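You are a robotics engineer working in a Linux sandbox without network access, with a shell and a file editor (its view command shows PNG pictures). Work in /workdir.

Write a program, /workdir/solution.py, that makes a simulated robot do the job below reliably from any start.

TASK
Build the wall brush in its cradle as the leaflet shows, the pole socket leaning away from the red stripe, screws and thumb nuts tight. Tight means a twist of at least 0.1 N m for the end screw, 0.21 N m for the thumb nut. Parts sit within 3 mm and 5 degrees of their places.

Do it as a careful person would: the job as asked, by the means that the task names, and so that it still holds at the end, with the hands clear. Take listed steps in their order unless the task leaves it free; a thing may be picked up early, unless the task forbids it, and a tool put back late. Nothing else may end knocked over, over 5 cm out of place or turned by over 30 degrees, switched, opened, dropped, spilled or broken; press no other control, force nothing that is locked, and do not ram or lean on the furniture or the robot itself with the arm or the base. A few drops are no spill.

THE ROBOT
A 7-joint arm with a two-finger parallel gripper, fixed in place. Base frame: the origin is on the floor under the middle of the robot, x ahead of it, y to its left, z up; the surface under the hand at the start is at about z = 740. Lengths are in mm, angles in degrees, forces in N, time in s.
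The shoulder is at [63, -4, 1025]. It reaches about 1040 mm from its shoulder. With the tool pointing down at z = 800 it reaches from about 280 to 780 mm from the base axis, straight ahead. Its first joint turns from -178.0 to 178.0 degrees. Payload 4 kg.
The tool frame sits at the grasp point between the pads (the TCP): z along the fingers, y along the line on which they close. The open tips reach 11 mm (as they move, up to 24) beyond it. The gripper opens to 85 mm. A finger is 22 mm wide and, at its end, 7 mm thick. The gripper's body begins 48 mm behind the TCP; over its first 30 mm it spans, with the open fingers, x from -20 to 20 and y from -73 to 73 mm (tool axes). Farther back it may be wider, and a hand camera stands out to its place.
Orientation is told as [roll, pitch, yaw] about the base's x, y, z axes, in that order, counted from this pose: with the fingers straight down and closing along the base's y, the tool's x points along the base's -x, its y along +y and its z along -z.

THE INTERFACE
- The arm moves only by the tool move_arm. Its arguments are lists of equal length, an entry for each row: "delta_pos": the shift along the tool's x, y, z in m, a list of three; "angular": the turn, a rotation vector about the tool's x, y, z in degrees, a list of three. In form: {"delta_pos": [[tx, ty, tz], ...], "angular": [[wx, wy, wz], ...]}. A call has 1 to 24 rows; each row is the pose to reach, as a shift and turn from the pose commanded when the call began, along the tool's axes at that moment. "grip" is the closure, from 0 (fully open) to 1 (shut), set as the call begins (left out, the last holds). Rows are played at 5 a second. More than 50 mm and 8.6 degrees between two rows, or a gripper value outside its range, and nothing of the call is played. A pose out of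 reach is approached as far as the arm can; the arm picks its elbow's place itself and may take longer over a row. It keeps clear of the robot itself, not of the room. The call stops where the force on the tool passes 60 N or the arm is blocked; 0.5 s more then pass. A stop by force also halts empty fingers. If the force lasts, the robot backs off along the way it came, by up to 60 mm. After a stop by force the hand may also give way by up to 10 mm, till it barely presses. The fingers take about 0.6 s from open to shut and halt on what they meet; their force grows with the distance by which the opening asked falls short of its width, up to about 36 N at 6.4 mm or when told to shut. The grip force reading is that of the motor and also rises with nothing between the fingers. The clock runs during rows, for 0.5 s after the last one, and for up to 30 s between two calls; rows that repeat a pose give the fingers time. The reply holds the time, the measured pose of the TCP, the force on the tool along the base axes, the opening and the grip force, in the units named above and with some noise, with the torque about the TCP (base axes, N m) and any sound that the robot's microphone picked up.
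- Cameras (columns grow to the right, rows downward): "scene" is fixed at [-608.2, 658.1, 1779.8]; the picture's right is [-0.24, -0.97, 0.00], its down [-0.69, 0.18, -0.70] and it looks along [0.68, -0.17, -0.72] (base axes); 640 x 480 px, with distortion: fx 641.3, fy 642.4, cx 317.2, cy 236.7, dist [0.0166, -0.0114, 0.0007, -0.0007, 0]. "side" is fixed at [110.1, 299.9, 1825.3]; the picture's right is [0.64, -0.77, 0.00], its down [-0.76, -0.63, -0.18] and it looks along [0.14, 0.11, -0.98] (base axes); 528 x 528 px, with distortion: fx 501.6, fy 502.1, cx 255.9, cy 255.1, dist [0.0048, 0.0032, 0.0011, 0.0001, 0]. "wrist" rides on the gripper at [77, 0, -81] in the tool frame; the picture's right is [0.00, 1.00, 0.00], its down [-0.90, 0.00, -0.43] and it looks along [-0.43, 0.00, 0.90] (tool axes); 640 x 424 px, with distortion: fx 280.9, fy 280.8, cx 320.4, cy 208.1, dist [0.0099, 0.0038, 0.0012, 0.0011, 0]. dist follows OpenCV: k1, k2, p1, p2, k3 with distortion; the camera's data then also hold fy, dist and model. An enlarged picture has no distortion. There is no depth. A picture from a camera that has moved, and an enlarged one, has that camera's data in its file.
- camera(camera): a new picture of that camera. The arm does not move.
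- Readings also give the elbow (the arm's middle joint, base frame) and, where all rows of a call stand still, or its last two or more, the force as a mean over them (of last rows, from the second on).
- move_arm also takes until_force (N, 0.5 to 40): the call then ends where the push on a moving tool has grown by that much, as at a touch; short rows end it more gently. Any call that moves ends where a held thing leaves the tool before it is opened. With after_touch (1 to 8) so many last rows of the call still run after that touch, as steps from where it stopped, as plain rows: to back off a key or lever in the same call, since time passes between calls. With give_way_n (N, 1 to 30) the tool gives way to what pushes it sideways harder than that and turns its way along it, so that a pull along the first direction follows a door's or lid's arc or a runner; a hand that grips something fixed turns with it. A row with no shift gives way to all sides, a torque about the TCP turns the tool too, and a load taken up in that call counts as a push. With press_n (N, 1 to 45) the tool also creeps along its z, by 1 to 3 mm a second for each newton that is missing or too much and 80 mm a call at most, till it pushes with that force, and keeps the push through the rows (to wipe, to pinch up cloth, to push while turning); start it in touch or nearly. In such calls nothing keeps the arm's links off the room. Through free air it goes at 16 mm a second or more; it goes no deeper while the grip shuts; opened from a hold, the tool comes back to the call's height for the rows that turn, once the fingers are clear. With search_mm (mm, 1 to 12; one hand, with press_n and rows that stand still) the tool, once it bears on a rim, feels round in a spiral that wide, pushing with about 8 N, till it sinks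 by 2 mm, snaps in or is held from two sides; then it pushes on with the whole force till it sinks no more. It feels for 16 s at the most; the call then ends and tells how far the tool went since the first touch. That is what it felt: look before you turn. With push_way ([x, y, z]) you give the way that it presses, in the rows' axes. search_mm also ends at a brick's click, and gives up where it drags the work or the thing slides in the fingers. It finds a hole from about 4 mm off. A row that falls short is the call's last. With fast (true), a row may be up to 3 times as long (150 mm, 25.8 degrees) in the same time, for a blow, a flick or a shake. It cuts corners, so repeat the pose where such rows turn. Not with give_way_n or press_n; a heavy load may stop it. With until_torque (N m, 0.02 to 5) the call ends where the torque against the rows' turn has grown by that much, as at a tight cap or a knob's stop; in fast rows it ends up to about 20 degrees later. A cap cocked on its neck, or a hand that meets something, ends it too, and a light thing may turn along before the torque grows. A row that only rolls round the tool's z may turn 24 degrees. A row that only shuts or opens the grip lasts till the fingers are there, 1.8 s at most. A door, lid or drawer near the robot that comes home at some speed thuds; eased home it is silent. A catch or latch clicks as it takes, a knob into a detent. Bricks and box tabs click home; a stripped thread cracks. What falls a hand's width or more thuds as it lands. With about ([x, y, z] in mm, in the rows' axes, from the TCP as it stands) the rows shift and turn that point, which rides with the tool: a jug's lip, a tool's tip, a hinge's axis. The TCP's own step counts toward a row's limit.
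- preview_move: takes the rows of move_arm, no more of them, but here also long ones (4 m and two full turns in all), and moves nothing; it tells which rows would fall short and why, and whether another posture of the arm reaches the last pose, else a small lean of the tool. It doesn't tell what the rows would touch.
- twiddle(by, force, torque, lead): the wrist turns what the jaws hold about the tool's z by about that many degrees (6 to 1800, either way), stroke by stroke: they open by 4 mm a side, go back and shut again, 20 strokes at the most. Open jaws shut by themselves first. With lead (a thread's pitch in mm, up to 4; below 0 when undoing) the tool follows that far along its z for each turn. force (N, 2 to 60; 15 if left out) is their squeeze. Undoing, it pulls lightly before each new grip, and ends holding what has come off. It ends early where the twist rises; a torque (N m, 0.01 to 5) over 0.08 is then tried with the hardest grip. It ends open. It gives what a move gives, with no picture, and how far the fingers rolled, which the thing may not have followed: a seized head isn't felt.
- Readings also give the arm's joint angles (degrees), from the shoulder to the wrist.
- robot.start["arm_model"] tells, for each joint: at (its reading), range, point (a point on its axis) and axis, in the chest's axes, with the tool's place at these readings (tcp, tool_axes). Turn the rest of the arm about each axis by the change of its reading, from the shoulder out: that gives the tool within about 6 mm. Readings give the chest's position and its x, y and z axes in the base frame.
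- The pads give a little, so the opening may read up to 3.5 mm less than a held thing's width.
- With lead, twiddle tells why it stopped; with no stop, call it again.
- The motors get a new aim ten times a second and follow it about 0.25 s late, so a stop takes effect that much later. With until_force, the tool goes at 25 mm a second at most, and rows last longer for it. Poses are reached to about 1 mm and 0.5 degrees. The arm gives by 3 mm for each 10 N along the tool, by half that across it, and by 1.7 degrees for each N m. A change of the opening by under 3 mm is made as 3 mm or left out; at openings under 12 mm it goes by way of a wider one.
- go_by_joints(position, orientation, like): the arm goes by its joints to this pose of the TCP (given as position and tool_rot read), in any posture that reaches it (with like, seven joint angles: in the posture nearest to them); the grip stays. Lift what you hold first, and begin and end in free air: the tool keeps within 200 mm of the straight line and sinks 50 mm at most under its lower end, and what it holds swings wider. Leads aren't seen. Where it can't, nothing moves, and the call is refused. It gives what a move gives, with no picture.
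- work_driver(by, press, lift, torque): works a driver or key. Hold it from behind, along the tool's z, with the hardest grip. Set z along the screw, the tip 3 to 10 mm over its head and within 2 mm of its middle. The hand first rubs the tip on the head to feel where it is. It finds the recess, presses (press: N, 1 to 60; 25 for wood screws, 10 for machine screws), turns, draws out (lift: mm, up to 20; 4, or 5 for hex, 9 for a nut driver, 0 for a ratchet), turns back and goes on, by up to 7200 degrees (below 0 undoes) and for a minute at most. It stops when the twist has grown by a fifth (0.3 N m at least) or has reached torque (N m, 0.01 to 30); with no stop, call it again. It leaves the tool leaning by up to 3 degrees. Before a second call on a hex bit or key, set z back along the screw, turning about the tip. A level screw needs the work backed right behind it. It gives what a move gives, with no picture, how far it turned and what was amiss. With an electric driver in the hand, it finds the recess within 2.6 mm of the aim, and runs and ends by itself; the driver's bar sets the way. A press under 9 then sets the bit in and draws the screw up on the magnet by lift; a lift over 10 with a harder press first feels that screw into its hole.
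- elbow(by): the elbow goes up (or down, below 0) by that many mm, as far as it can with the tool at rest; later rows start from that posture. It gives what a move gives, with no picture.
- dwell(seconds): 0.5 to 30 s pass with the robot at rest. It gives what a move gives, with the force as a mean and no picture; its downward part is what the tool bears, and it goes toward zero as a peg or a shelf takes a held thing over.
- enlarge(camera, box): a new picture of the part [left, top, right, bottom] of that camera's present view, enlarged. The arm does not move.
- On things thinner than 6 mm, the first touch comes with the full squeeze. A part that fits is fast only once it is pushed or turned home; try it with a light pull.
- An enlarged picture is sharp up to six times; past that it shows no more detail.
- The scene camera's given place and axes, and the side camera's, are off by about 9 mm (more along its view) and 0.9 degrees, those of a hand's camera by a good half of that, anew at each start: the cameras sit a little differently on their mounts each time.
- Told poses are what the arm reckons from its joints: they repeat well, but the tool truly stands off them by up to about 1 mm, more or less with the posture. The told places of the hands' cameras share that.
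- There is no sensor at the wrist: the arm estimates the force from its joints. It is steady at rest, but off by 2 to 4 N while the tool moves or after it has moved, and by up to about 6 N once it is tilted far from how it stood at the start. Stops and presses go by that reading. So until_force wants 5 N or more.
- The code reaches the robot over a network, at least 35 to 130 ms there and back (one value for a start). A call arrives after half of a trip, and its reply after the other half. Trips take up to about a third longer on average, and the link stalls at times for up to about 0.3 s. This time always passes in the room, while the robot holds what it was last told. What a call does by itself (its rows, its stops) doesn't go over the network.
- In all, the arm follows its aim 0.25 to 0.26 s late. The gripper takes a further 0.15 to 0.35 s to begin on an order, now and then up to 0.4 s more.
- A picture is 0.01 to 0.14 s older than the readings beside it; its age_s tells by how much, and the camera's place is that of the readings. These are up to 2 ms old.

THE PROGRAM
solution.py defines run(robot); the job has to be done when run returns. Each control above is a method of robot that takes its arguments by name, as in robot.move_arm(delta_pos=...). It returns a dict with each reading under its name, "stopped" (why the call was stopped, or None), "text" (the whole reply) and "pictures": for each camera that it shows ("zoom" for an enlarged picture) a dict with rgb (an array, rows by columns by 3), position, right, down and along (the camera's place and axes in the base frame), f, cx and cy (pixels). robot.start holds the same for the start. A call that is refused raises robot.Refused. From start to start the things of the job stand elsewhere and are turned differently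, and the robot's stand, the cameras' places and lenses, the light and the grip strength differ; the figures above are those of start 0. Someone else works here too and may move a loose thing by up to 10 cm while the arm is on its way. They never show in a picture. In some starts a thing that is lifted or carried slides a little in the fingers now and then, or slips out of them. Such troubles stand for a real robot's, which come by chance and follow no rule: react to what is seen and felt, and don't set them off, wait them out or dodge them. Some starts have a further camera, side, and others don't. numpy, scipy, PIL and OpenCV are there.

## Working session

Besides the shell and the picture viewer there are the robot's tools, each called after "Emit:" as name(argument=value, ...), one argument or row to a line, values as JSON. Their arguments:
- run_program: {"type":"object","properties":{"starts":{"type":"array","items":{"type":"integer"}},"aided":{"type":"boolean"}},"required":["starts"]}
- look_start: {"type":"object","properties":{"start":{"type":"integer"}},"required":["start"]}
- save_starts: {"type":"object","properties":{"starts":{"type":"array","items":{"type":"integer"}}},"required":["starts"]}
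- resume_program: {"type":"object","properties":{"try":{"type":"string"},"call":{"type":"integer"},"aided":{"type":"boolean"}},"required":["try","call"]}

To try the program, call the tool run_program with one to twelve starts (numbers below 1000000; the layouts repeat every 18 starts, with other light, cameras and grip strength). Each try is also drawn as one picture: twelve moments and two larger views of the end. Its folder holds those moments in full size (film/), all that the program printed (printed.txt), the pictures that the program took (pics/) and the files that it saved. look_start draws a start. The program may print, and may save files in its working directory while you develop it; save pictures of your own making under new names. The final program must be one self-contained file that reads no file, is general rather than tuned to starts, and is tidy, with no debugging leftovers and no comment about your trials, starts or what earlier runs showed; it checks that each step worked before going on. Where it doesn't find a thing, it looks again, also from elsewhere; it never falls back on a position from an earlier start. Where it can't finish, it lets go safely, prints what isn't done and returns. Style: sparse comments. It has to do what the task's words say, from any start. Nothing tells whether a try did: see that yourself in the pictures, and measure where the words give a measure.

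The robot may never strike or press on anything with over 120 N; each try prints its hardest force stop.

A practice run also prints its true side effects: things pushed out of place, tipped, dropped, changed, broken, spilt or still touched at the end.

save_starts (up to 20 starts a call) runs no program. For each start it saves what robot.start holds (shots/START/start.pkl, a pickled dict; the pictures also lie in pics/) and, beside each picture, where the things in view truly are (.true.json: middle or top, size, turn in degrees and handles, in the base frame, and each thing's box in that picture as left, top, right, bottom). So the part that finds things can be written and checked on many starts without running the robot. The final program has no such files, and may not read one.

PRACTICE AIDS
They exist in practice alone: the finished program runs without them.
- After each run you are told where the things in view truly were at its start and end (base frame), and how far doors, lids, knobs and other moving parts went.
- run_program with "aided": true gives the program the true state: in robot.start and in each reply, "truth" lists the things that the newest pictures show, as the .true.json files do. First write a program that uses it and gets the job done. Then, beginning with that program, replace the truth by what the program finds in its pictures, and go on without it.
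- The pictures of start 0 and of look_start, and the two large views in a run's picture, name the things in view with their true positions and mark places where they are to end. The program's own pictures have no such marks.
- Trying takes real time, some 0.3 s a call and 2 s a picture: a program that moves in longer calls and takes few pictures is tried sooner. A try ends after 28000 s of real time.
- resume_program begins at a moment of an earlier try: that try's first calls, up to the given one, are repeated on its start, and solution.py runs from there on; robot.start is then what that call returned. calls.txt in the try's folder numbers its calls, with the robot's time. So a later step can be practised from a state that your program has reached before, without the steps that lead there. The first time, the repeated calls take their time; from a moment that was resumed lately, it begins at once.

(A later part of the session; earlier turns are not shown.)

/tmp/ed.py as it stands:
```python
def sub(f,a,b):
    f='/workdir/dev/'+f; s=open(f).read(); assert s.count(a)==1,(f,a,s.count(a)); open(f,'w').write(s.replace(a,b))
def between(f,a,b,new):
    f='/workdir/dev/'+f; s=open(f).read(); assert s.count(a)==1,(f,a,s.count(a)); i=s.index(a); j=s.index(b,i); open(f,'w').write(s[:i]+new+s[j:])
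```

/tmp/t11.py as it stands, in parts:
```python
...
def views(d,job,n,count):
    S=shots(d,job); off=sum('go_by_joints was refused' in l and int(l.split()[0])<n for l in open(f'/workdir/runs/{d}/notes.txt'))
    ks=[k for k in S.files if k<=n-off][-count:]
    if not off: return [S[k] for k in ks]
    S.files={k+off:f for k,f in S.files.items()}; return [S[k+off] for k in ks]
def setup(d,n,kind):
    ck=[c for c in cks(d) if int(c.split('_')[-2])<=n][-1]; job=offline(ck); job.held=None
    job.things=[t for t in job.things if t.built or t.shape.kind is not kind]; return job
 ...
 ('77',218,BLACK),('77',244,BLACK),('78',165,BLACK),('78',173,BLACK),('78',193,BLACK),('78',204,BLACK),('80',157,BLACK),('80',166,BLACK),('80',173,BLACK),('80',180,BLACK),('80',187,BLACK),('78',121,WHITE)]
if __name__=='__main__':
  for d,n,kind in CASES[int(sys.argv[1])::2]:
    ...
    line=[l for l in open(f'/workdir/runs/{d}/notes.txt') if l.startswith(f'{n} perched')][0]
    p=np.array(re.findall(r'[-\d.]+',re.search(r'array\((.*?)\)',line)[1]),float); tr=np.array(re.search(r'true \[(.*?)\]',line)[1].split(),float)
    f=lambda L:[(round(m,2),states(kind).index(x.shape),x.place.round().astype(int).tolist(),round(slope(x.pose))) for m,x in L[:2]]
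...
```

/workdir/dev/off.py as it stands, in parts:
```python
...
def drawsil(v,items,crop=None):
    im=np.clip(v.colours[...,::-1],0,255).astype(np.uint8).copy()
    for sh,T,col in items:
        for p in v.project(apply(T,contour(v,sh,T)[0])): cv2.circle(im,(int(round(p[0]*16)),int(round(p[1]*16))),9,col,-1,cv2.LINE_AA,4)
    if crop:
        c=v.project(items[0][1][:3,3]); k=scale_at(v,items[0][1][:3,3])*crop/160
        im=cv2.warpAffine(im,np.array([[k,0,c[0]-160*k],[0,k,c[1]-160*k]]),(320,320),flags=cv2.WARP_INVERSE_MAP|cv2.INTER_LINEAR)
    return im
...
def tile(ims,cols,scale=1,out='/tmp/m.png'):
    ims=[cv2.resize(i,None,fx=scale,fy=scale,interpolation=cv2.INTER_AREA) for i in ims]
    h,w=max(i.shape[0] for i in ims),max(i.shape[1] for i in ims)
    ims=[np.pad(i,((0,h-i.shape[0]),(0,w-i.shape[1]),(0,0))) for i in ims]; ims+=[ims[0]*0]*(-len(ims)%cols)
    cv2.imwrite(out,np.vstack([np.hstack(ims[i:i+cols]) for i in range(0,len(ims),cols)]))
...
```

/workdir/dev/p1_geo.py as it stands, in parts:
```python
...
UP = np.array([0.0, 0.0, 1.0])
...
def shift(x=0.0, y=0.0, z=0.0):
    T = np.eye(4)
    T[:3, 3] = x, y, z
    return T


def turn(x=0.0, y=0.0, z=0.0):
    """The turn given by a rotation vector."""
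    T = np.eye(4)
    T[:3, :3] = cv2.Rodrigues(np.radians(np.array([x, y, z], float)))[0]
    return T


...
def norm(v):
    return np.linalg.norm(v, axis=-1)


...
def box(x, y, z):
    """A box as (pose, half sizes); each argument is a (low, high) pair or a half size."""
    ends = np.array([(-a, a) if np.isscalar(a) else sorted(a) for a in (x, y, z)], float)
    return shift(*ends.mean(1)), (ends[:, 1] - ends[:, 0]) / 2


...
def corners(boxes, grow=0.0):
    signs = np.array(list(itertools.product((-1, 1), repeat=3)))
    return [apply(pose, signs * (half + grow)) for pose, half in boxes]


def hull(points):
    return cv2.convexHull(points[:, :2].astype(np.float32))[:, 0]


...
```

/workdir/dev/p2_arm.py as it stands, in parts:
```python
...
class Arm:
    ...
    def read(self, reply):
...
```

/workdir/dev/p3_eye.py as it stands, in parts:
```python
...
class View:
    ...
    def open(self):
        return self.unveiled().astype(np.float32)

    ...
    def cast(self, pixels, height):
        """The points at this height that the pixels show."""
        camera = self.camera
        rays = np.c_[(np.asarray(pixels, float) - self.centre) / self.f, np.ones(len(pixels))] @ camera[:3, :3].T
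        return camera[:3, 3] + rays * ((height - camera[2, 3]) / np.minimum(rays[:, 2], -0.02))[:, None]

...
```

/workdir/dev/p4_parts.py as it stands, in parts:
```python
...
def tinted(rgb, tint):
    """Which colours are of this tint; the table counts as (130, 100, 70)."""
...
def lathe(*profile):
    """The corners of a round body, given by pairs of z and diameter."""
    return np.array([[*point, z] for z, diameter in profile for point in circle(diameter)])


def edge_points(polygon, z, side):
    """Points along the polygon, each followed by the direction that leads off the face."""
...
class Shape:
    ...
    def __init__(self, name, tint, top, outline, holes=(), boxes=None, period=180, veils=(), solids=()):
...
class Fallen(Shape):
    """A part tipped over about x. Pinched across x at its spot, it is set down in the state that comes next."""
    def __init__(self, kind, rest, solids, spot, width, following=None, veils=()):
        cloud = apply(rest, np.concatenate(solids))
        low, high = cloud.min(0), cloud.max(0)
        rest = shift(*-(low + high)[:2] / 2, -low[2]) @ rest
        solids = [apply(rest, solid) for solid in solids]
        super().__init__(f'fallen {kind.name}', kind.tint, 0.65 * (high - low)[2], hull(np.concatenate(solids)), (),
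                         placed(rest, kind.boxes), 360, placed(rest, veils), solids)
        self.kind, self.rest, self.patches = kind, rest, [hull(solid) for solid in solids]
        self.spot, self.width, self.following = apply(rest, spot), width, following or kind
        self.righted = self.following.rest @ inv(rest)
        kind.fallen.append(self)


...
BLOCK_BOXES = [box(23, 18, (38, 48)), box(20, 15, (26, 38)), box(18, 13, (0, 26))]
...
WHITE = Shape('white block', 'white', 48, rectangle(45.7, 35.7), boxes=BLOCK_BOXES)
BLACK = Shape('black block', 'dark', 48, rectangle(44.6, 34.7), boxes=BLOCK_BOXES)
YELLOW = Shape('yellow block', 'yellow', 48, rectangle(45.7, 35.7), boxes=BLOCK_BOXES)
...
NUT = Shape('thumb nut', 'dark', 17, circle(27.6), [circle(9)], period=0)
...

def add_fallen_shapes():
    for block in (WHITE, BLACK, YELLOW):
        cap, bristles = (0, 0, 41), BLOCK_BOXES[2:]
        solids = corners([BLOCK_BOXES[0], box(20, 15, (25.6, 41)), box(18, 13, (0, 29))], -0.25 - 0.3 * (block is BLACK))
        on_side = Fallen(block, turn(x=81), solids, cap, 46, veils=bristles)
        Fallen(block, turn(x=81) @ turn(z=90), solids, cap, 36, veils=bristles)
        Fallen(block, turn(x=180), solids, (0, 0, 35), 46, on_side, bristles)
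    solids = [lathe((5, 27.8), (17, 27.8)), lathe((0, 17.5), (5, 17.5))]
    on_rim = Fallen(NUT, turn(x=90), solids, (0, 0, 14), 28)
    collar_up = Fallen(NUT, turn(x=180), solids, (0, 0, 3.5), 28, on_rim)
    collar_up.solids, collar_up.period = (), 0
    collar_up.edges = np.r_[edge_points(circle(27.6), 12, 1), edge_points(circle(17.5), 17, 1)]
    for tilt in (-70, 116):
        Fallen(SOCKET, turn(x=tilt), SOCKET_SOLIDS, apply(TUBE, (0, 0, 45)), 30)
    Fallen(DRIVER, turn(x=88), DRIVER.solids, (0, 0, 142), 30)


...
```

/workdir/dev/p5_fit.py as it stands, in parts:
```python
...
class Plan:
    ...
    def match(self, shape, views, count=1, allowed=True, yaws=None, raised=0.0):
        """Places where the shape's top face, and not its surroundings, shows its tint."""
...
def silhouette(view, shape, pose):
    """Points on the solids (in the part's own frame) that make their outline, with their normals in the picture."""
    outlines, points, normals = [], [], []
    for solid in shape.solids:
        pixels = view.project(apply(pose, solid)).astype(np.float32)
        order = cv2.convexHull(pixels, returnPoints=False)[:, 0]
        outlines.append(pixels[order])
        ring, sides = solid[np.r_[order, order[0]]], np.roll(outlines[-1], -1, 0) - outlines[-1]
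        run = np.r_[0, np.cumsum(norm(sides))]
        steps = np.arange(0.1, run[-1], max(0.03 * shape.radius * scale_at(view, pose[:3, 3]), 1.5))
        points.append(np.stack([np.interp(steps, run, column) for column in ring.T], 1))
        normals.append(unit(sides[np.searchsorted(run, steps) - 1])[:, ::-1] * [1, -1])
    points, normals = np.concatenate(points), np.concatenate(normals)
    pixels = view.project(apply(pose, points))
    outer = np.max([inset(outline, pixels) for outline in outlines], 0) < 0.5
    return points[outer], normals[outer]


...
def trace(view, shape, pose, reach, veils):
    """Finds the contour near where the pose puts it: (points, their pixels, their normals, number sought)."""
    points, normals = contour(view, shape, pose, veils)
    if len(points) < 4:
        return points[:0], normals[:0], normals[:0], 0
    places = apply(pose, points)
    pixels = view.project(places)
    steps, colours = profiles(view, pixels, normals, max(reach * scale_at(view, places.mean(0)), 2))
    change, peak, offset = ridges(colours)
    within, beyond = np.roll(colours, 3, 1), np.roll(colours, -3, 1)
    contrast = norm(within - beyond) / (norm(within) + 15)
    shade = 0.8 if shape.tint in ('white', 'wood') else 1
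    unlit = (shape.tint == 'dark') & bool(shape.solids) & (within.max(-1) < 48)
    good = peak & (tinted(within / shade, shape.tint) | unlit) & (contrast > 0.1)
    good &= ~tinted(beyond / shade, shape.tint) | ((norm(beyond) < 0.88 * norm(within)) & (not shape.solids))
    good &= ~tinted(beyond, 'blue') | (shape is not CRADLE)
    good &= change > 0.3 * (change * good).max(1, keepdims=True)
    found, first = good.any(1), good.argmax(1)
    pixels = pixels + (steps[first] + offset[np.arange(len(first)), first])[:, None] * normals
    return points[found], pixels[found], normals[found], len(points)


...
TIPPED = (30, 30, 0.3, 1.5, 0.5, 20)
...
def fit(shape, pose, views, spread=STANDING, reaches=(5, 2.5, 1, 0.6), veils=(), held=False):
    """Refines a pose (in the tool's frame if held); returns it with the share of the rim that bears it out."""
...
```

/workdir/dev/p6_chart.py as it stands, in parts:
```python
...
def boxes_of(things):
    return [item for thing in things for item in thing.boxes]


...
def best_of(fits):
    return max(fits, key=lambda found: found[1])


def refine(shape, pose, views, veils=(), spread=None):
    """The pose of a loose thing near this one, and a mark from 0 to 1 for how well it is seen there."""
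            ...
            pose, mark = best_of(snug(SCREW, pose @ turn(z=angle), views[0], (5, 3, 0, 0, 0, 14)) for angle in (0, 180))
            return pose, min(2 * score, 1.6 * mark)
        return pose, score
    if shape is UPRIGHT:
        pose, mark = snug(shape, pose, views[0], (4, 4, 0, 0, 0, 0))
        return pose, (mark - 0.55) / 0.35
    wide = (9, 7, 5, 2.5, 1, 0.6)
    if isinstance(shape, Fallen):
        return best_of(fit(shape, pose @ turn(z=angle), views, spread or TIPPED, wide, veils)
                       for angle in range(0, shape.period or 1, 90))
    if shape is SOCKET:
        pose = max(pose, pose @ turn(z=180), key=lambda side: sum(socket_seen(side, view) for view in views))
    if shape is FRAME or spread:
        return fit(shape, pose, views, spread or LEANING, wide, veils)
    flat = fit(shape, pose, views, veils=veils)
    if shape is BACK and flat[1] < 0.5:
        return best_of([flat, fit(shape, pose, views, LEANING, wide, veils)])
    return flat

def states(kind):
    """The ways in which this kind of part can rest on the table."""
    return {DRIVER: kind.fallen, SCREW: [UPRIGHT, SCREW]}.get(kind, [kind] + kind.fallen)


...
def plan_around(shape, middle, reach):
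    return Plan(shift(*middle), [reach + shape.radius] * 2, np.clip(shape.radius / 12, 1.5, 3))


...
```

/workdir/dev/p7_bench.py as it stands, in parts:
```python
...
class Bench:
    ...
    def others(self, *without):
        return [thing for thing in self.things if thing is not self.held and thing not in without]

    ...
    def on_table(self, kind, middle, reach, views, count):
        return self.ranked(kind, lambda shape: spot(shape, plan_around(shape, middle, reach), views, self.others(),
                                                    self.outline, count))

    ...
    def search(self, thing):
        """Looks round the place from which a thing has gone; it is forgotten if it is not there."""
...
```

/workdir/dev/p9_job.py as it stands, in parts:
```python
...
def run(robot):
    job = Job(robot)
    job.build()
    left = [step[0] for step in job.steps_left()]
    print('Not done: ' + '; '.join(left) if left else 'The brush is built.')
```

View /tmp/m.png

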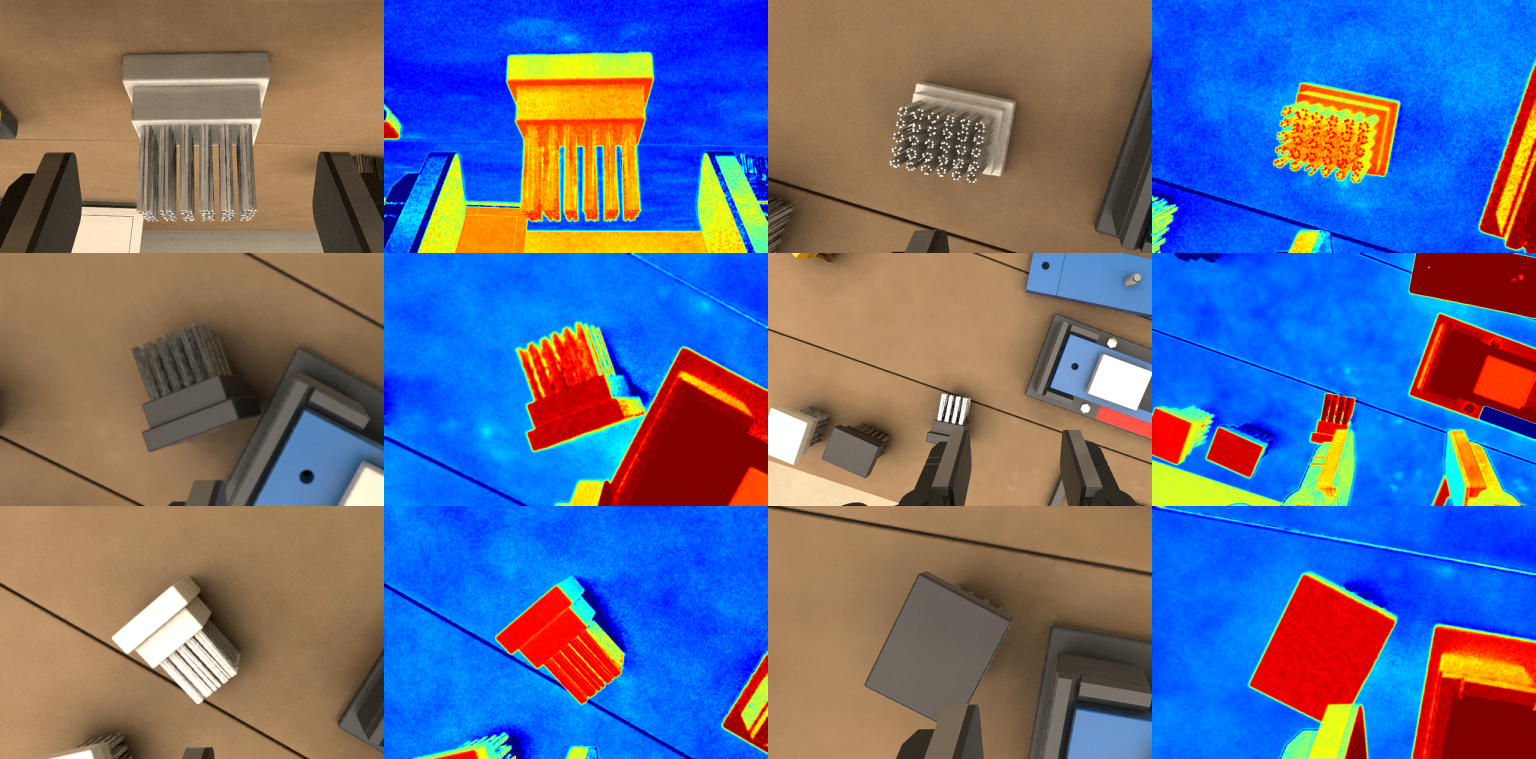

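```bash
cd /workdir; cat /tmp/ed.py; cat dev/load.py | head -20; cat > /tmp/e1.py <<'E'
exec(open('/tmp/ed.py').read())
sub('p4_parts.py',"""            'wood':""","""            'grey': lambda: (b > 0.61 * r) & (b < 1.25 * r) & (r < 1.7 * g),
            'wood':""")
sub('p4_parts.py',"""        super().__init__(f'fallen {kind.name}', kind.tint, 0.65 * (high - low)[2], hull(np.concatenate(solids)), (),
""","""        tint = 'grey' if kind.tint in ('white', 'dark') else kind.tint
        super().__init__(f'fallen {kind.name}', tint, 0.65 * (high - low)[2], hull(np.concatenate(solids)), (),
""")
sub('p4_parts.py',"collar_up.solids, collar_up.period = (), 0","collar_up.solids, collar_up.period, collar_up.tint = (), 0, NUT.tint")
sub('p5_fit.py',"""    unlit = (shape.tint == 'dark') & bool(shape.solids) & (within.max(-1) < 48)
    good = peak & (tinted(within / shade, shape.tint) | unlit) & (contrast > 0.1)
""","""    good = peak & tinted(within / shade, shape.tint) & (contrast > 0.1)
""")
sub('p5_fit.py',"np.searchsorted(run, steps)","np.searchsorted(run[:-1], steps)")
E
python3 /tmp/e1.py
cat > /tmp/t21.py <<'E'
exec(open('/tmp/t11.py').read().split("if __name__")[0])
KN={'white':WHITE,'black':BLACK,'yellow':YELLOW}
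def cases():
    out=[]
    for d in sorted(glob.glob('/workdir/runs/035_*')):
        d=os.path.basename(d); kind=None
        for l in open(f'/workdir/runs/{d}/notes.txt'):
            m=re.match(r'\d+ (DROP|plan|sight|drag) (fallen )?(\w+)',l)
            if m: kind=KN.get(m[3])
            if kind and re.match(r'\d+ ranked on_things',l): 
                tr=re.search(r'true \[(.*?)\] y(\S+) t(\d+)',last); 
                if not tr: continue
                p=np.array(re.findall(r'[-\d.]+',re.search(r'array\((.*?)\)',last)[1]),float)
                out.append((d,int(l.split()[0]),kind,p+np.array(tr[1].split(),float),int(tr[3]),re.search(r'\[\((.*?), (\d)',last.replace('np.float64(','').replace('), 0',', 0').replace('), 1',', 1').replace('), 2',', 2').replace('), 3',', 3')).groups()))
            last=l
    return out
def middle(job,V):
    mid=np.mean([v.cast([np.array(v.rgb.shape[1::-1])/2],job.level+30)[0] for v in V],0); mid[2]=job.level; return mid
if __name__=='__main__':
  for d,n,kind,tr,tilt,old in cases()[int(sys.argv[1])::2]:
    job=setup(d,n,kind); V=views(d,job,n,2); mid=middle(job,V)
    if norm((mid-tr)[:2])>95: continue
    t=time.time(); a=job.on_table(kind,mid,max(norm((mid-tr)[:2])+15,25),V,2)
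    f=lambda L:[(round(float(m),2),states(kind).index(x.shape),round(float(norm((x.place-tr)[:2])))) for m,x in L[:3]]
    print(d[9:],n,kind.name[:5],'t',tilt,'old',*old,'|',f(a),round(time.time()-t),flush=True)
E
export OMP_NUM_THREADS=1 OPENBLAS_NUM_THREADS=1; (python3 /tmp/t21.py 0 > /tmp/o0 2>&1 & python3 /tmp/t21.py 1 > /tmp/o1 2>&1; wait); cat /tmp/o0 /tmp/o1 | sort -k1,1n -k2,2n
```

```text
def sub(f,a,b):
    f='/workdir/dev/'+f; s=open(f).read(); assert s.count(a)==1,(f,a,s.count(a)); open(f,'w').write(s.replace(a,b))
def between(f,a,b,new):
    f='/workdir/dev/'+f; s=open(f).read(); assert s.count(a)==1,(f,a,s.count(a)); i=s.index(a); j=s.index(b,i); open(f,'w').write(s[:i]+new+s[j:])
import sys,pickle,glob,time,re,os; sys.path.insert(0,'/workdir/dev')
for f in sorted(glob.glob('/workdir/dev/p[1-9]*_*.py')): exec(compile(open(f).read(),f,'exec'))
from mont import mont
np.set_printoptions(suppress=True,precision=2,linewidth=200)
class Rb: pass
def load(d):
    L=pickle.load(open(d+'/log.pkl','rb')); r=Rb(); r.start=L['start']; a=Arm(r); e=Eye(a)
    V=[View(e,l['pic'],camera_pose(l['pic'])@inv(e.told_mount),l['w']) for l in L['log']]
    th={}
    for v,l in zip(V,L['log']):
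        v.tag=l['tag']; v.truth=l.get('truth'); v.l=l
        for t in (l.get('truth') or []):
            th.setdefault((t['name'],tuple(t['centre'])),t)
    return a,e,V,list(th.values()),L
def draw(v,items,gamma=1):
    im=np.clip(255*(v.rgb[...,::-1]/255)**gamma,0,255).astype(np.uint8).copy()
    for sh,T in items:
        for p in v.project(apply(T,sh.rim)):
            if abs(p).max()<5000: cv2.circle(im,(int(round(p[0]*16)),int(round(p[1]*16))),8,(0,255,0),-1,cv2.LINE_AA,4)
    return im
90 110 black t 81 old 0.68 1 | [(0.69, 1, 1), (0.54, 0, 2), (0.53, 2, 6)] 4
90 125 black t 80 old 0.5 1 | [(0.55, 1, 2), (0.54, 2, 3), (0.47, 3, 5)] 4
90 129 black t 80 old 0.65 1 | [(0.59, 0, 6), (0.55, 1, 1), (0.53, 2, 5)] 3
90 190 black t 80 old 0.53 0 | [(0.53, 1, 2), (0.52, 0, 4), (0.47, 2, 4)] 5
90 198 black t 80 old 0.58 1 | [(0.51, 1, 1), (0.48, 3, 5), (0.47, 2, 3)] 5
90 213 black t 81 old 0.61 1 | [(0.56, 1, 1), (0.53, 0, 4), (0.47, 2, 5)] 4
90 228 black t 81 old 0.5 2 | [(0.67, 3, 6), (0.64, 2, 3), (0.63, 1, 1)] 2
90 236 black t 81 old 0.42 1 | [(0.62, 1, 0), (0.49, 3, 5), (0.47, 2, 4)] 5
91 127 black t 81 old 0.55 1 | [(0.67, 1, 1), (0.46, 2, 6), (0.46, 0, 2)] 4
91 167 black t 81 old 0.69 1 | [(0.77, 1, 0), (0.54, 2, 5), (0.49, 1, 65)] 4
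91 251 yello t 0 old 1.04 0 | [(1.03, 0, 1), (0.61, 1, 4), (0.57, 3, 4)] 4
94 82 white t 180 old 0.56 3 | [(0.84, 3, 0), (0.6, 1, 8), (0.56, 2, 10)] 4
94 116 white t 180 old 0.37 3 | [(0.85, 3, 1), (0.54, 1, 8), (0.5, 2, 4)] 5
94 120 white t 180 old 0.51 3 | [(0.77, 3, 2), (0.62, 1, 7), (0.53, 2, 5)] 5
94 127 white t 180 old 0.53 3 | [(0.86, 3, 0), (0.56, 1, 8), (0.5, 2, 4)] 4
94 157 white t 180 old 0.49 3 | [(0.86, 3, 7), (0.54, 1, 15), (0.5, 2, 9)] 5
94 161 white t 180 old 0.49 3 | [(0.69, 3, 8), (0.57, 1, 18), (0.52, 2, 10)] 4
94 203 black t 0 old 0.77 1 | [(0.6, 3, 77), (0.54, 1, 78), (0.53, 2, 78)] 5
94 237 black t 77 old 0.41 0 | [(0.47, 3, 10), (0.45, 0, 5), (0.37, 1, 7)] 4
94 245 black t 77 old 0.47 0 | [(0.46, 0, 4), (0.44, 3, 9), (0.37, 1, 12)] 3
94 255 black t 77 old 0.44 0 | [(0.45, 0, 6), (0.43, 3, 9), (0.36, 1, 6)] 5
96 71 white t 81 old 0.75 2 | [(0.82, 2, 1), (0.6, 1, 2), (0.53, 3, 6)] 6
96 80 white t 81 old 0.75 2 | [(0.77, 2, 1), (0.61, 1, 2), (0.54, 3, 7)] 5
96 143 black t 80 old 0.4 0 | [(0.46, 2, 3), (0.46, 1, 8), (0.43, 3, 2)] 5
96 151 black t 80 old 0.47 1 | [(0.51, 1, 1), (0.44, 2, 1), (0.4, 0, 6)] 4
97 97 black t 0 old 0.84 0 | [(0.87, 0, 1), (0.54, 3, 8), (0.44, 1, 7)] 4
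99 130 black t 0 old 1.02 0 | [(1.01, 0, 1), (0.48, 3, 14), (0.45, 2, 5)] 4
99 174 yello t 0 old 0.98 0 | [(0.98, 0, 2), (0.56, 3, 6), (0.49, 2, 6)] 4
102 82 white t 81 old 0.68 1 | [(0.87, 1, 1), (0.54, 2, 2), (0.52, 0, 1)] 5
102 115 white t 0 old 1.01 0 | [(1.01, 0, 1), (0.51, 3, 4), (0.48, 1, 7)] 5
102 160 black t 81 old 0.63 1 | [(0.66, 1, 0), (0.49, 0, 1), (0.47, 3, 3)] 3
102 245 black t 81 old 0.61 0 | [(0.6, 0, 3), (0.6, 1, 1), (0.46, 3, 2)] 4
102 259 black t 81 old 0.55 1 | [(0.62, 1, 0), (0.49, 3, 4), (0.49, 0, 1)] 5
102 342 white t 0 old 1.0 0 | [(1.0, 0, 1), (0.51, 3, 10), (0.45, 1, 3)] 4
104 105 black t 81 old 0.46 0 | [(0.73, 2, 1), (0.6, 1, 2), (0.47, 0, 3)] 5
104 109 black t 81 old 0.51 2 | [(0.67, 2, 1), (0.55, 1, 3), (0.48, 0, 2)] 3
104 116 black t 81 old 0.5 0 | [(0.73, 2, 1), (0.55, 1, 3), (0.48, 0, 4)] 4
104 205 black t 81 old 0.49 0 | [(0.72, 2, 1), (0.56, 1, 2), (0.47, 3, 15)] 5
104 209 black t 81 old 0.49 0 | [(0.75, 2, 1), (0.57, 1, 3), (0.49, 0, 2)] 4
104 216 black t 81 old 0.52 2 | [(0.73, 2, 1), (0.57, 1, 2), (0.5, 0, 3)] 6
105 124 black t 81 old 0.51 2 | [(0.5, 2, 4), (0.41, 0, 5), (0.39, 1, 3)] 5
105 132 black t 81 old 0.53 2 | [(0.57, 2, 1), (0.42, 0, 7), (0.38, 3, 8)] 4
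105 194 yello t 0 old 1.02 0 | [(1.02, 0, 2), (0.59, 2, 4), (0.56, 3, 6)] 5
```

```bash
cd /workdir; cat > /tmp/t22.py <<'E'
exec(open('/tmp/t21.py').read().split("if __name__")[0])
C={(d[9:],n):(d,n,k,tr) for d,n,k,tr,_,_ in cases()}
ims=[]
for key,st in [(('90',125),1),(('90',190),1),(('90',228),1),(('102',245),1),(('105',124),2),(('96',143),1)]:
    d,n,kind,tr=C[key]; job=setup(d,n,kind); V=views(d,job,n,2); sh=states(kind)[st]; mid=np.r_[tr[:2],job.level]
    sc,p0=plan_around(sh,mid,8).match(sh,V,1,np.hypot(*np.meshgrid(plan_around(sh,mid,8).xs,plan_around(sh,mid,8).ys))<10)[0]
    p,share=refine(sh,p0,V,boxes_of(job.others())); print(key,round(sc,2),round(share,2))
    for v in V:
        ims.append(drawsil(v,[(sh,p,(0,255,0))],50))
        c=cv2.GaussianBlur(v.colours,None,0.8)+1; keep=v.colours
        v.__dict__['colours']=cv2.applyColorMap(np.clip((c[...,2]/c[...,0]-0.45)/0.45*255,0,255).astype(np.uint8),cv2.COLORMAP_JET)[...,::-1].astype(np.float32)
        ims.append(drawsil(v,[(sh,p,(0,0,0))],50))
tile(ims,8,0.7)
E
python3 /tmp/t22.py
```

```text
Traceback (most recent call last):
  File "/tmp/t22.py", line 1, in <module>
    exec(open('/tmp/t21.py').read().split("if __name__")[0])
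    ~~~~^^^^^^^^^^^^^^^^^^^^^^^^^^^^^^^^^^^^^^^^^^^^^^^^^^^^
  File "<string>", line 1
    exec(open('/tmp/t11.py').read().split("
                                          ^
SyntaxError: unterminated string literal (detected at line 1)
```

View /tmp/m.png

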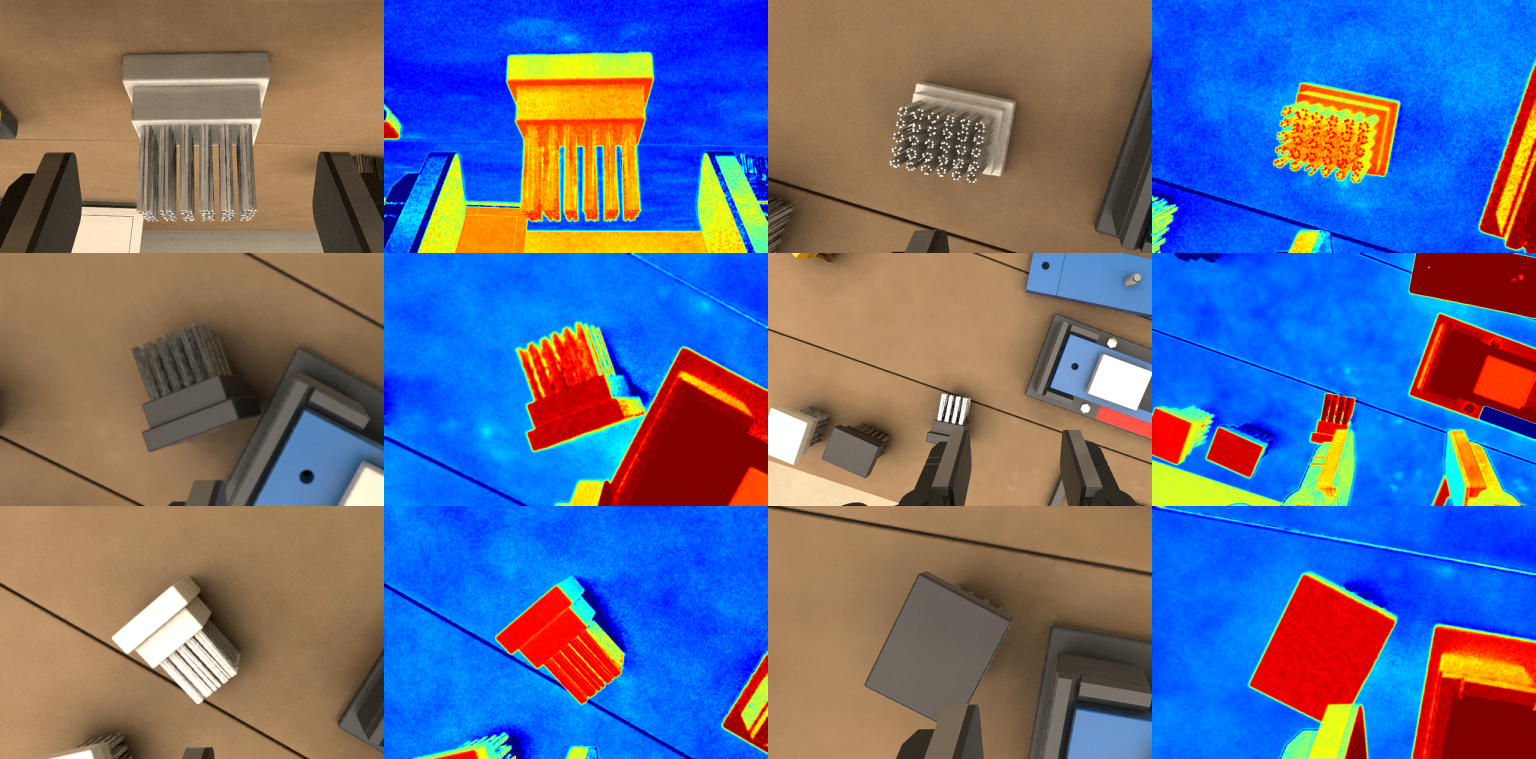

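```bash
cd /workdir; sed -i '1s/.*/exec(open("\/tmp\/t21.py").read().rsplit("if __name__",1)[0])/' /tmp/t22.py; python3 /tmp/t22.py
```

```text
('90', 125) 0.72 0.37
('90', 190) 0.72 0.37
('90', 228) 0.48 0.76
('102', 245) 0.77 0.46
('105', 124) 0.59 0.32
('96', 143) 0.6 0.34
```

View /tmp/m.png

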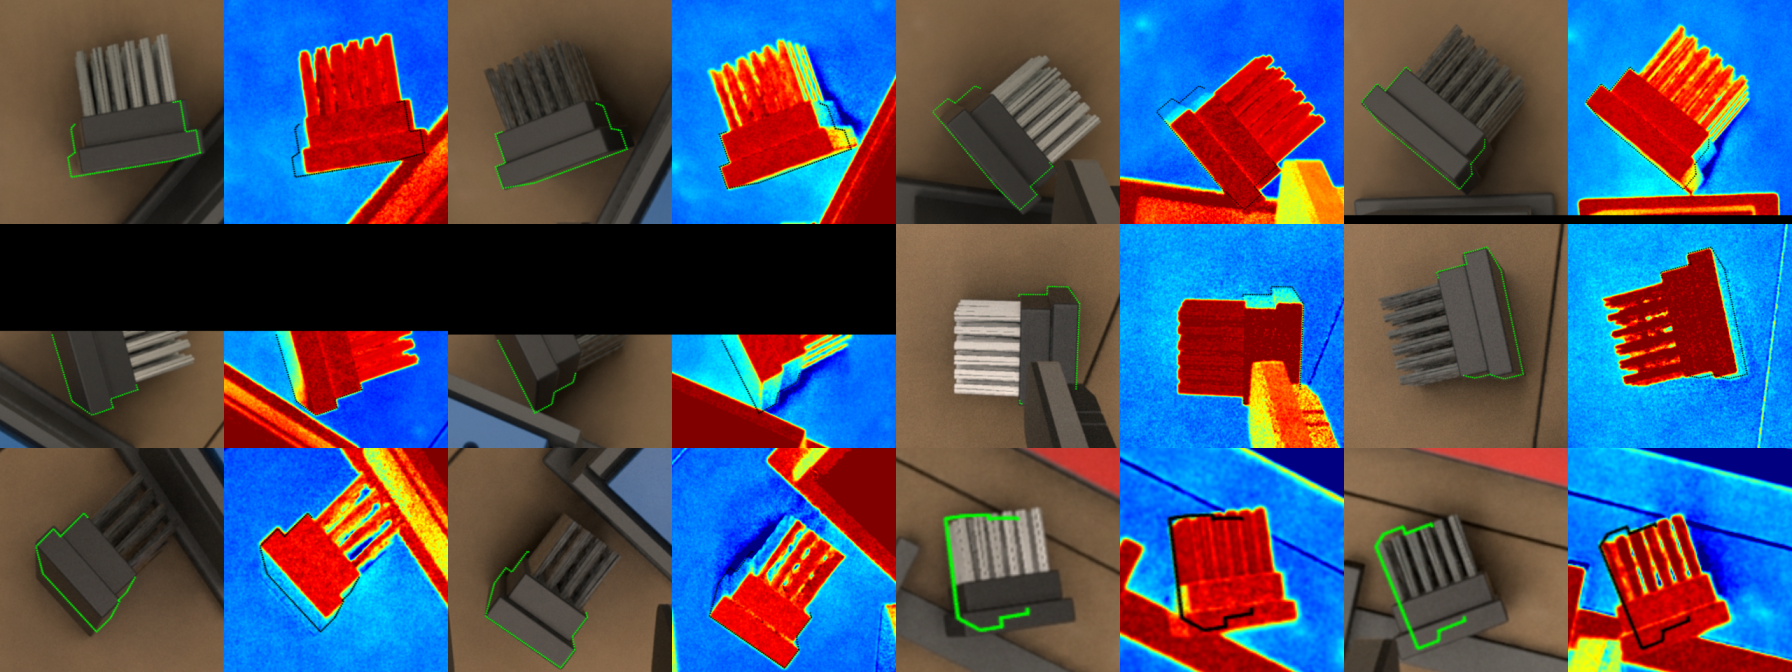

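```bash
cd /workdir; cat > /tmp/e2.py <<'E'
exec(open('/tmp/ed.py').read())
sub('p4_parts.py',"""'grey': lambda: (b > 0.61 * r) & (b < 1.25 * r) & (r < 1.7 * g),""","""'grey': lambda: grey,""")
sub('p4_parts.py',"""        tint = 'grey' if kind.tint in ('white', 'dark') else kind.tint
""","""        tint = 'grey' if kind.tint in ('white', 'dark') and kind is not NUT else kind.tint
""")
sub('p4_parts.py',"collar_up.solids, collar_up.period, collar_up.tint = (), 0, NUT.tint","collar_up.solids, collar_up.period = (), 0")
sub('p5_fit.py',"""    good = peak & tinted(within / shade, shape.tint) & (contrast > 0.1)
""","""    unlit = (shape.tint == 'dark') & bool(shape.solids) & (within.max(-1) < 48)
    good = peak & (tinted(within / shade, shape.tint) | unlit) & (contrast > 0.1)
""")
between('p4_parts.py',"def add_fallen_shapes():","    solids = [lathe((5, 27.8)",'''def top_edges(solid):
    """The edge points of that face of a box, given by its corners, which looks up."""
    top = solid[np.argsort(solid[:, 2])[4:]]
    edges = edge_points(hull(top), 0, 1)
    plane = np.linalg.lstsq(top * [1, 1, 0] + UP, top[:, 2], rcond=None)[0]
    edges[:, 2] = (edges[:, :3] + UP) @ plane
    return edges


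def add_fallen_shapes():
    for block in (WHITE, BLACK, YELLOW):
        solids, veils = corners(BLOCK_BOXES, -0.5 if block is BLACK else -0.15), [box(18, 13, (0, 36))]
        on_side = Fallen(block, turn(x=81), solids, (0, 0, 41), 46, veils=veils)
        Fallen(block, turn(x=81) @ turn(z=90), solids, (0, 0, 41), 36, veils=veils)
        Fallen(block, turn(x=180), solids, (0, 0, 35), 46, on_side, veils)
        for shape in block.fallen:
            cap, neck, axis = top_edges(shape.solids[0]), top_edges(shape.solids[1]), shape.rest[:3, 2]
            shape.edges = np.r_[cap[cap[:, 3:] @ axis > -0.5], neck[np.abs(neck[:, 3:] @ axis) < 0.5]]
            shape.solids = ()
''')
E
python3 /tmp/e2.py; export OMP_NUM_THREADS=1 OPENBLAS_NUM_THREADS=1; (python3 /tmp/t21.py 0 > /tmp/o0 2>&1 & python3 /tmp/t21.py 1 > /tmp/o1 2>&1; wait); cat /tmp/o0 /tmp/o1 | sort -k1,1n -k2,2n; python3 /tmp/t22.py
```

```text
90 110 black t 81 old 0.68 1 | [(0.6, 2, 7), (0.55, 1, 11), (0.54, 0, 2)] 3
90 125 black t 80 old 0.5 1 | [(0.55, 1, 11), (0.47, 2, 12), (0.46, 0, 10)] 3
90 129 black t 80 old 0.65 1 | [(0.73, 1, 3), (0.59, 0, 6), (0.59, 2, 2)] 3
90 190 black t 80 old 0.53 0 | [(0.52, 0, 4), (0.52, 1, 12), (0.44, 3, 9)] 3
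90 198 black t 80 old 0.58 1 | [(0.6, 1, 10), (0.58, 3, 5), (0.44, 2, 7)] 3
90 213 black t 81 old 0.61 1 | [(0.59, 1, 13), (0.53, 0, 4), (0.41, 3, 8)] 3
90 228 black t 81 old 0.5 2 | [(0.78, 2, 3), (0.71, 1, 1), (0.48, 0, 2)] 2
90 236 black t 81 old 0.42 1 | [(0.75, 1, 1), (0.55, 3, 5), (0.53, 2, 5)] 3
91 127 black t 81 old 0.55 1 | [(0.86, 1, 1), (0.54, 3, 5), (0.46, 0, 2)] 3
91 167 black t 81 old 0.69 1 | [(0.82, 1, 1), (0.59, 2, 14), (0.58, 2, 65)] 2
91 251 yello t 0 old 1.04 0 | [(1.03, 0, 1), (0.68, 1, 2), (0.66, 2, 5)] 3
94 82 white t 180 old 0.56 3 | [(0.57, 3, 9), (0.49, 1, 14), (0.48, 2, 20)] 3
94 116 white t 180 old 0.37 3 | [(0.69, 3, 5), (0.46, 2, 16), (0.43, 1, 20)] 3
94 120 white t 180 old 0.51 3 | [(0.68, 3, 2), (0.47, 1, 6), (0.43, 2, 11)] 3
94 127 white t 180 old 0.53 3 | [(0.53, 3, 4), (0.44, 1, 14), (0.43, 2, 20)] 3
94 157 white t 180 old 0.49 3 | [(0.65, 3, 10), (0.45, 2, 21), (0.45, 1, 8)] 3
94 161 white t 180 old 0.49 3 | [(0.54, 3, 17), (0.44, 1, 18), (0.41, 2, 24)] 3
94 203 black t 0 old 0.77 1 | [(0.56, 3, 83), (0.48, 1, 82), (0.44, 0, 68)] 2
94 237 black t 77 old 0.41 0 | [(0.51, 2, 12), (0.45, 0, 5), (0.43, 1, 14)] 3
94 245 black t 77 old 0.47 0 | [(0.46, 0, 4), (0.44, 1, 9), (0.43, 2, 11)] 3
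94 255 black t 77 old 0.44 0 | [(0.52, 2, 14), (0.45, 0, 6), (0.42, 1, 11)] 3
96 71 white t 81 old 0.75 2 | [(0.89, 2, 1), (0.51, 3, 7), (0.49, 0, 4)] 2
96 80 white t 81 old 0.75 2 | [(0.88, 2, 2), (0.54, 1, 2), (0.53, 0, 4)] 3
96 143 black t 80 old 0.4 0 | [(0.59, 1, 2), (0.46, 2, 8), (0.41, 2, 31)] 2
96 151 black t 80 old 0.47 1 | [(0.44, 1, 11), (0.44, 3, 4), (0.4, 0, 6)] 3
97 97 black t 0 old 0.84 0 | [(0.87, 0, 1), (0.58, 2, 6), (0.5, 3, 4)] 3
99 130 black t 0 old 1.02 0 | [(1.01, 0, 1), (0.63, 2, 4), (0.49, 3, 2)] 2
99 174 yello t 0 old 0.98 0 | [(0.98, 0, 2), (0.65, 2, 5), (0.58, 1, 4)] 3
102 82 white t 81 old 0.68 1 | [(0.59, 2, 13), (0.52, 1, 9), (0.52, 0, 1)] 3
102 115 white t 0 old 1.01 0 | [(1.01, 0, 1), (0.68, 2, 4), (0.57, 3, 4)] 3
102 160 black t 81 old 0.63 1 | [(0.53, 3, 12), (0.49, 0, 1), (0.46, 1, 8)] 3
102 245 black t 81 old 0.61 0 | [(0.64, 1, 14), (0.6, 0, 3), (0.59, 3, 3)] 3
102 259 black t 81 old 0.55 1 | [(0.63, 1, 13), (0.57, 3, 10), (0.49, 0, 1)] 3
102 342 white t 0 old 1.0 0 | [(1.0, 0, 1), (0.65, 2, 3), (0.48, 1, 8)] 3
104 105 black t 81 old 0.46 0 | [(0.5, 3, 4), (0.49, 1, 11), (0.47, 0, 3)] 3
104 109 black t 81 old 0.51 2 | [(0.74, 2, 1), (0.51, 1, 4), (0.48, 0, 2)] 2
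104 116 black t 81 old 0.5 0 | [(0.75, 2, 1), (0.48, 0, 4), (0.45, 3, 6)] 3
104 205 black t 81 old 0.49 0 | [(0.8, 2, 1), (0.5, 3, 5), (0.5, 1, 10)] 3
104 209 black t 81 old 0.49 0 | [(0.82, 2, 1), (0.49, 0, 2), (0.47, 3, 8)] 3
104 216 black t 81 old 0.52 2 | [(0.77, 2, 0), (0.5, 0, 3), (0.44, 3, 7)] 3
105 124 black t 81 old 0.51 2 | [(0.77, 2, 3), (0.41, 0, 5), (0.39, 1, 6)] 3
105 132 black t 81 old 0.53 2 | [(0.72, 2, 2), (0.48, 2, 31), (0.43, 1, 4)] 3
105 194 yello t 0 old 1.02 0 | [(1.02, 0, 2), (0.77, 1, 3), (0.67, 2, 2)] 3
('90', 125) 0.73 0.39
('90', 190) 0.73 0.35
('90', 228) 0.43 1.0
('102', 245) 0.75 0.54
('105', 124) 0.57 0.97
('96', 143) 0.61 0.59
```

```bash
cd /workdir; cat > /tmp/e3.py <<'E'
exec(open('/tmp/ed.py').read())
sub('p4_parts.py',"            shape.solids = ()\n","            shape.solids, shape.top = (), shape.edges[:, 2].min()\n")
sub('p6_chart.py',"""        return best_of(fit(shape, pose @ turn(z=angle), views, spread or TIPPED, wide, veils)
                       for angle in range(0, shape.period or 1, 90))
""","""        starts = [pose @ turn(z=angle) @ shift(y=y) for angle in range(0, shape.period or 1, 90)
                  for y in ([0] if shape.solids else [0, 5, -5])]
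        return best_of(fit(shape, start, views, spread or TIPPED, wide[0 if shape.solids else 2:], veils)
                       for start in starts)
""")
E
python3 /tmp/e3.py; export OMP_NUM_THREADS=1 OPENBLAS_NUM_THREADS=1; (python3 /tmp/t21.py 0 > /tmp/o0 2>&1 & python3 /tmp/t21.py 1 > /tmp/o1 2>&1; wait); cat /tmp/o0 /tmp/o1 | sort -k1,1n -k2,2n | grep -v " t 0 "; python3 /tmp/t22.py
```

```text
90 110 black t 81 old 0.68 1 | [(0.78, 1, 0), (0.57, 2, 7), (0.54, 0, 2)] 5
90 125 black t 80 old 0.5 1 | [(0.62, 1, 2), (0.46, 0, 10), (0.37, 3, 6)] 5
90 129 black t 80 old 0.65 1 | [(0.72, 1, 3), (0.59, 0, 6), (0.53, 2, 5)] 6
90 190 black t 80 old 0.53 0 | [(0.64, 1, 1), (0.52, 0, 4), (0.43, 2, 6)] 6
90 198 black t 80 old 0.58 1 | [(0.63, 1, 2), (0.48, 3, 6), (0.43, 0, 10)] 5
90 213 black t 81 old 0.61 1 | [(0.78, 1, 1), (0.53, 0, 4), (0.48, 3, 5)] 7
90 228 black t 81 old 0.5 2 | [(0.75, 2, 3), (0.72, 1, 1), (0.48, 0, 2)] 3
90 236 black t 81 old 0.42 1 | [(0.73, 1, 1), (0.47, 3, 5), (0.47, 2, 3)] 5
91 127 black t 81 old 0.55 1 | [(0.84, 1, 1), (0.49, 3, 5), (0.47, 2, 2)] 5
91 167 black t 81 old 0.69 1 | [(0.82, 1, 1), (0.56, 2, 66), (0.53, 2, 8)] 5
94 82 white t 180 old 0.56 3 | [(0.8, 3, 0), (0.59, 1, 7), (0.47, 2, 10)] 6
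94 116 white t 180 old 0.37 3 | [(0.83, 3, 0), (0.47, 1, 2), (0.45, 2, 3)] 7
94 120 white t 180 old 0.51 3 | [(0.72, 3, 2), (0.5, 1, 7), (0.47, 2, 12)] 5
94 127 white t 180 old 0.53 3 | [(0.77, 3, 1), (0.45, 1, 4), (0.43, 2, 4)] 6
94 157 white t 180 old 0.49 3 | [(0.85, 3, 7), (0.48, 1, 5), (0.42, 2, 15)] 6
94 161 white t 180 old 0.49 3 | [(0.76, 3, 8), (0.5, 1, 6), (0.44, 2, 10)] 6
94 237 black t 77 old 0.41 0 | [(0.52, 2, 7), (0.45, 0, 5), (0.42, 1, 12)] 6
94 245 black t 77 old 0.47 0 | [(0.48, 1, 8), (0.46, 0, 4), (0.43, 2, 6)] 6
94 255 black t 77 old 0.44 0 | [(0.54, 2, 9), (0.45, 0, 6), (0.44, 1, 13)] 4
96 71 white t 81 old 0.75 2 | [(0.83, 2, 1), (0.58, 1, 5), (0.49, 0, 4)] 12
96 80 white t 81 old 0.75 2 | [(0.85, 2, 2), (0.55, 1, 8), (0.53, 0, 4)] 4
96 143 black t 80 old 0.4 0 | [(0.58, 1, 2), (0.53, 1, 32), (0.43, 2, 7)] 6
96 151 black t 80 old 0.47 1 | [(0.56, 1, 1), (0.43, 3, 12), (0.43, 2, 12)] 4
102 82 white t 81 old 0.68 1 | [(0.86, 1, 1), (0.58, 2, 14), (0.52, 0, 1)] 5
102 160 black t 81 old 0.63 1 | [(0.84, 1, 2), (0.6, 2, 14), (0.49, 0, 1)] 5
102 245 black t 81 old 0.61 0 | [(0.86, 1, 1), (0.6, 0, 3), (0.58, 2, 8)] 5
102 259 black t 81 old 0.55 1 | [(0.84, 1, 0), (0.58, 3, 4), (0.51, 2, 14)] 5
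104 105 black t 81 old 0.46 0 | [(0.8, 2, 1), (0.47, 0, 3), (0.46, 1, 7)] 5
104 109 black t 81 old 0.51 2 | [(0.77, 2, 1), (0.56, 1, 10), (0.5, 3, 5)] 4
104 116 black t 81 old 0.5 0 | [(0.73, 2, 1), (0.48, 0, 4), (0.48, 1, 4)] 3
104 205 black t 81 old 0.49 0 | [(0.81, 2, 1), (0.47, 1, 6), (0.47, 2, 31)] 3
104 209 black t 81 old 0.49 0 | [(0.73, 2, 1), (0.51, 1, 11), (0.49, 0, 2)] 5
104 216 black t 81 old 0.52 2 | [(0.77, 2, 0), (0.5, 0, 3), (0.45, 1, 5)] 3
105 124 black t 81 old 0.51 2 | [(0.76, 2, 3), (0.41, 0, 5), (0.38, 1, 11)] 3
105 132 black t 81 old 0.53 2 | [(0.71, 2, 2), (0.46, 2, 31), (0.43, 1, 5)] 5
('90', 125) 0.69 0.53
('90', 190) 0.69 0.58
('90', 228) 0.45 1.0
('102', 245) 0.71 1.0
('105', 124) 0.54 0.96
('96', 143) 0.59 0.59
```

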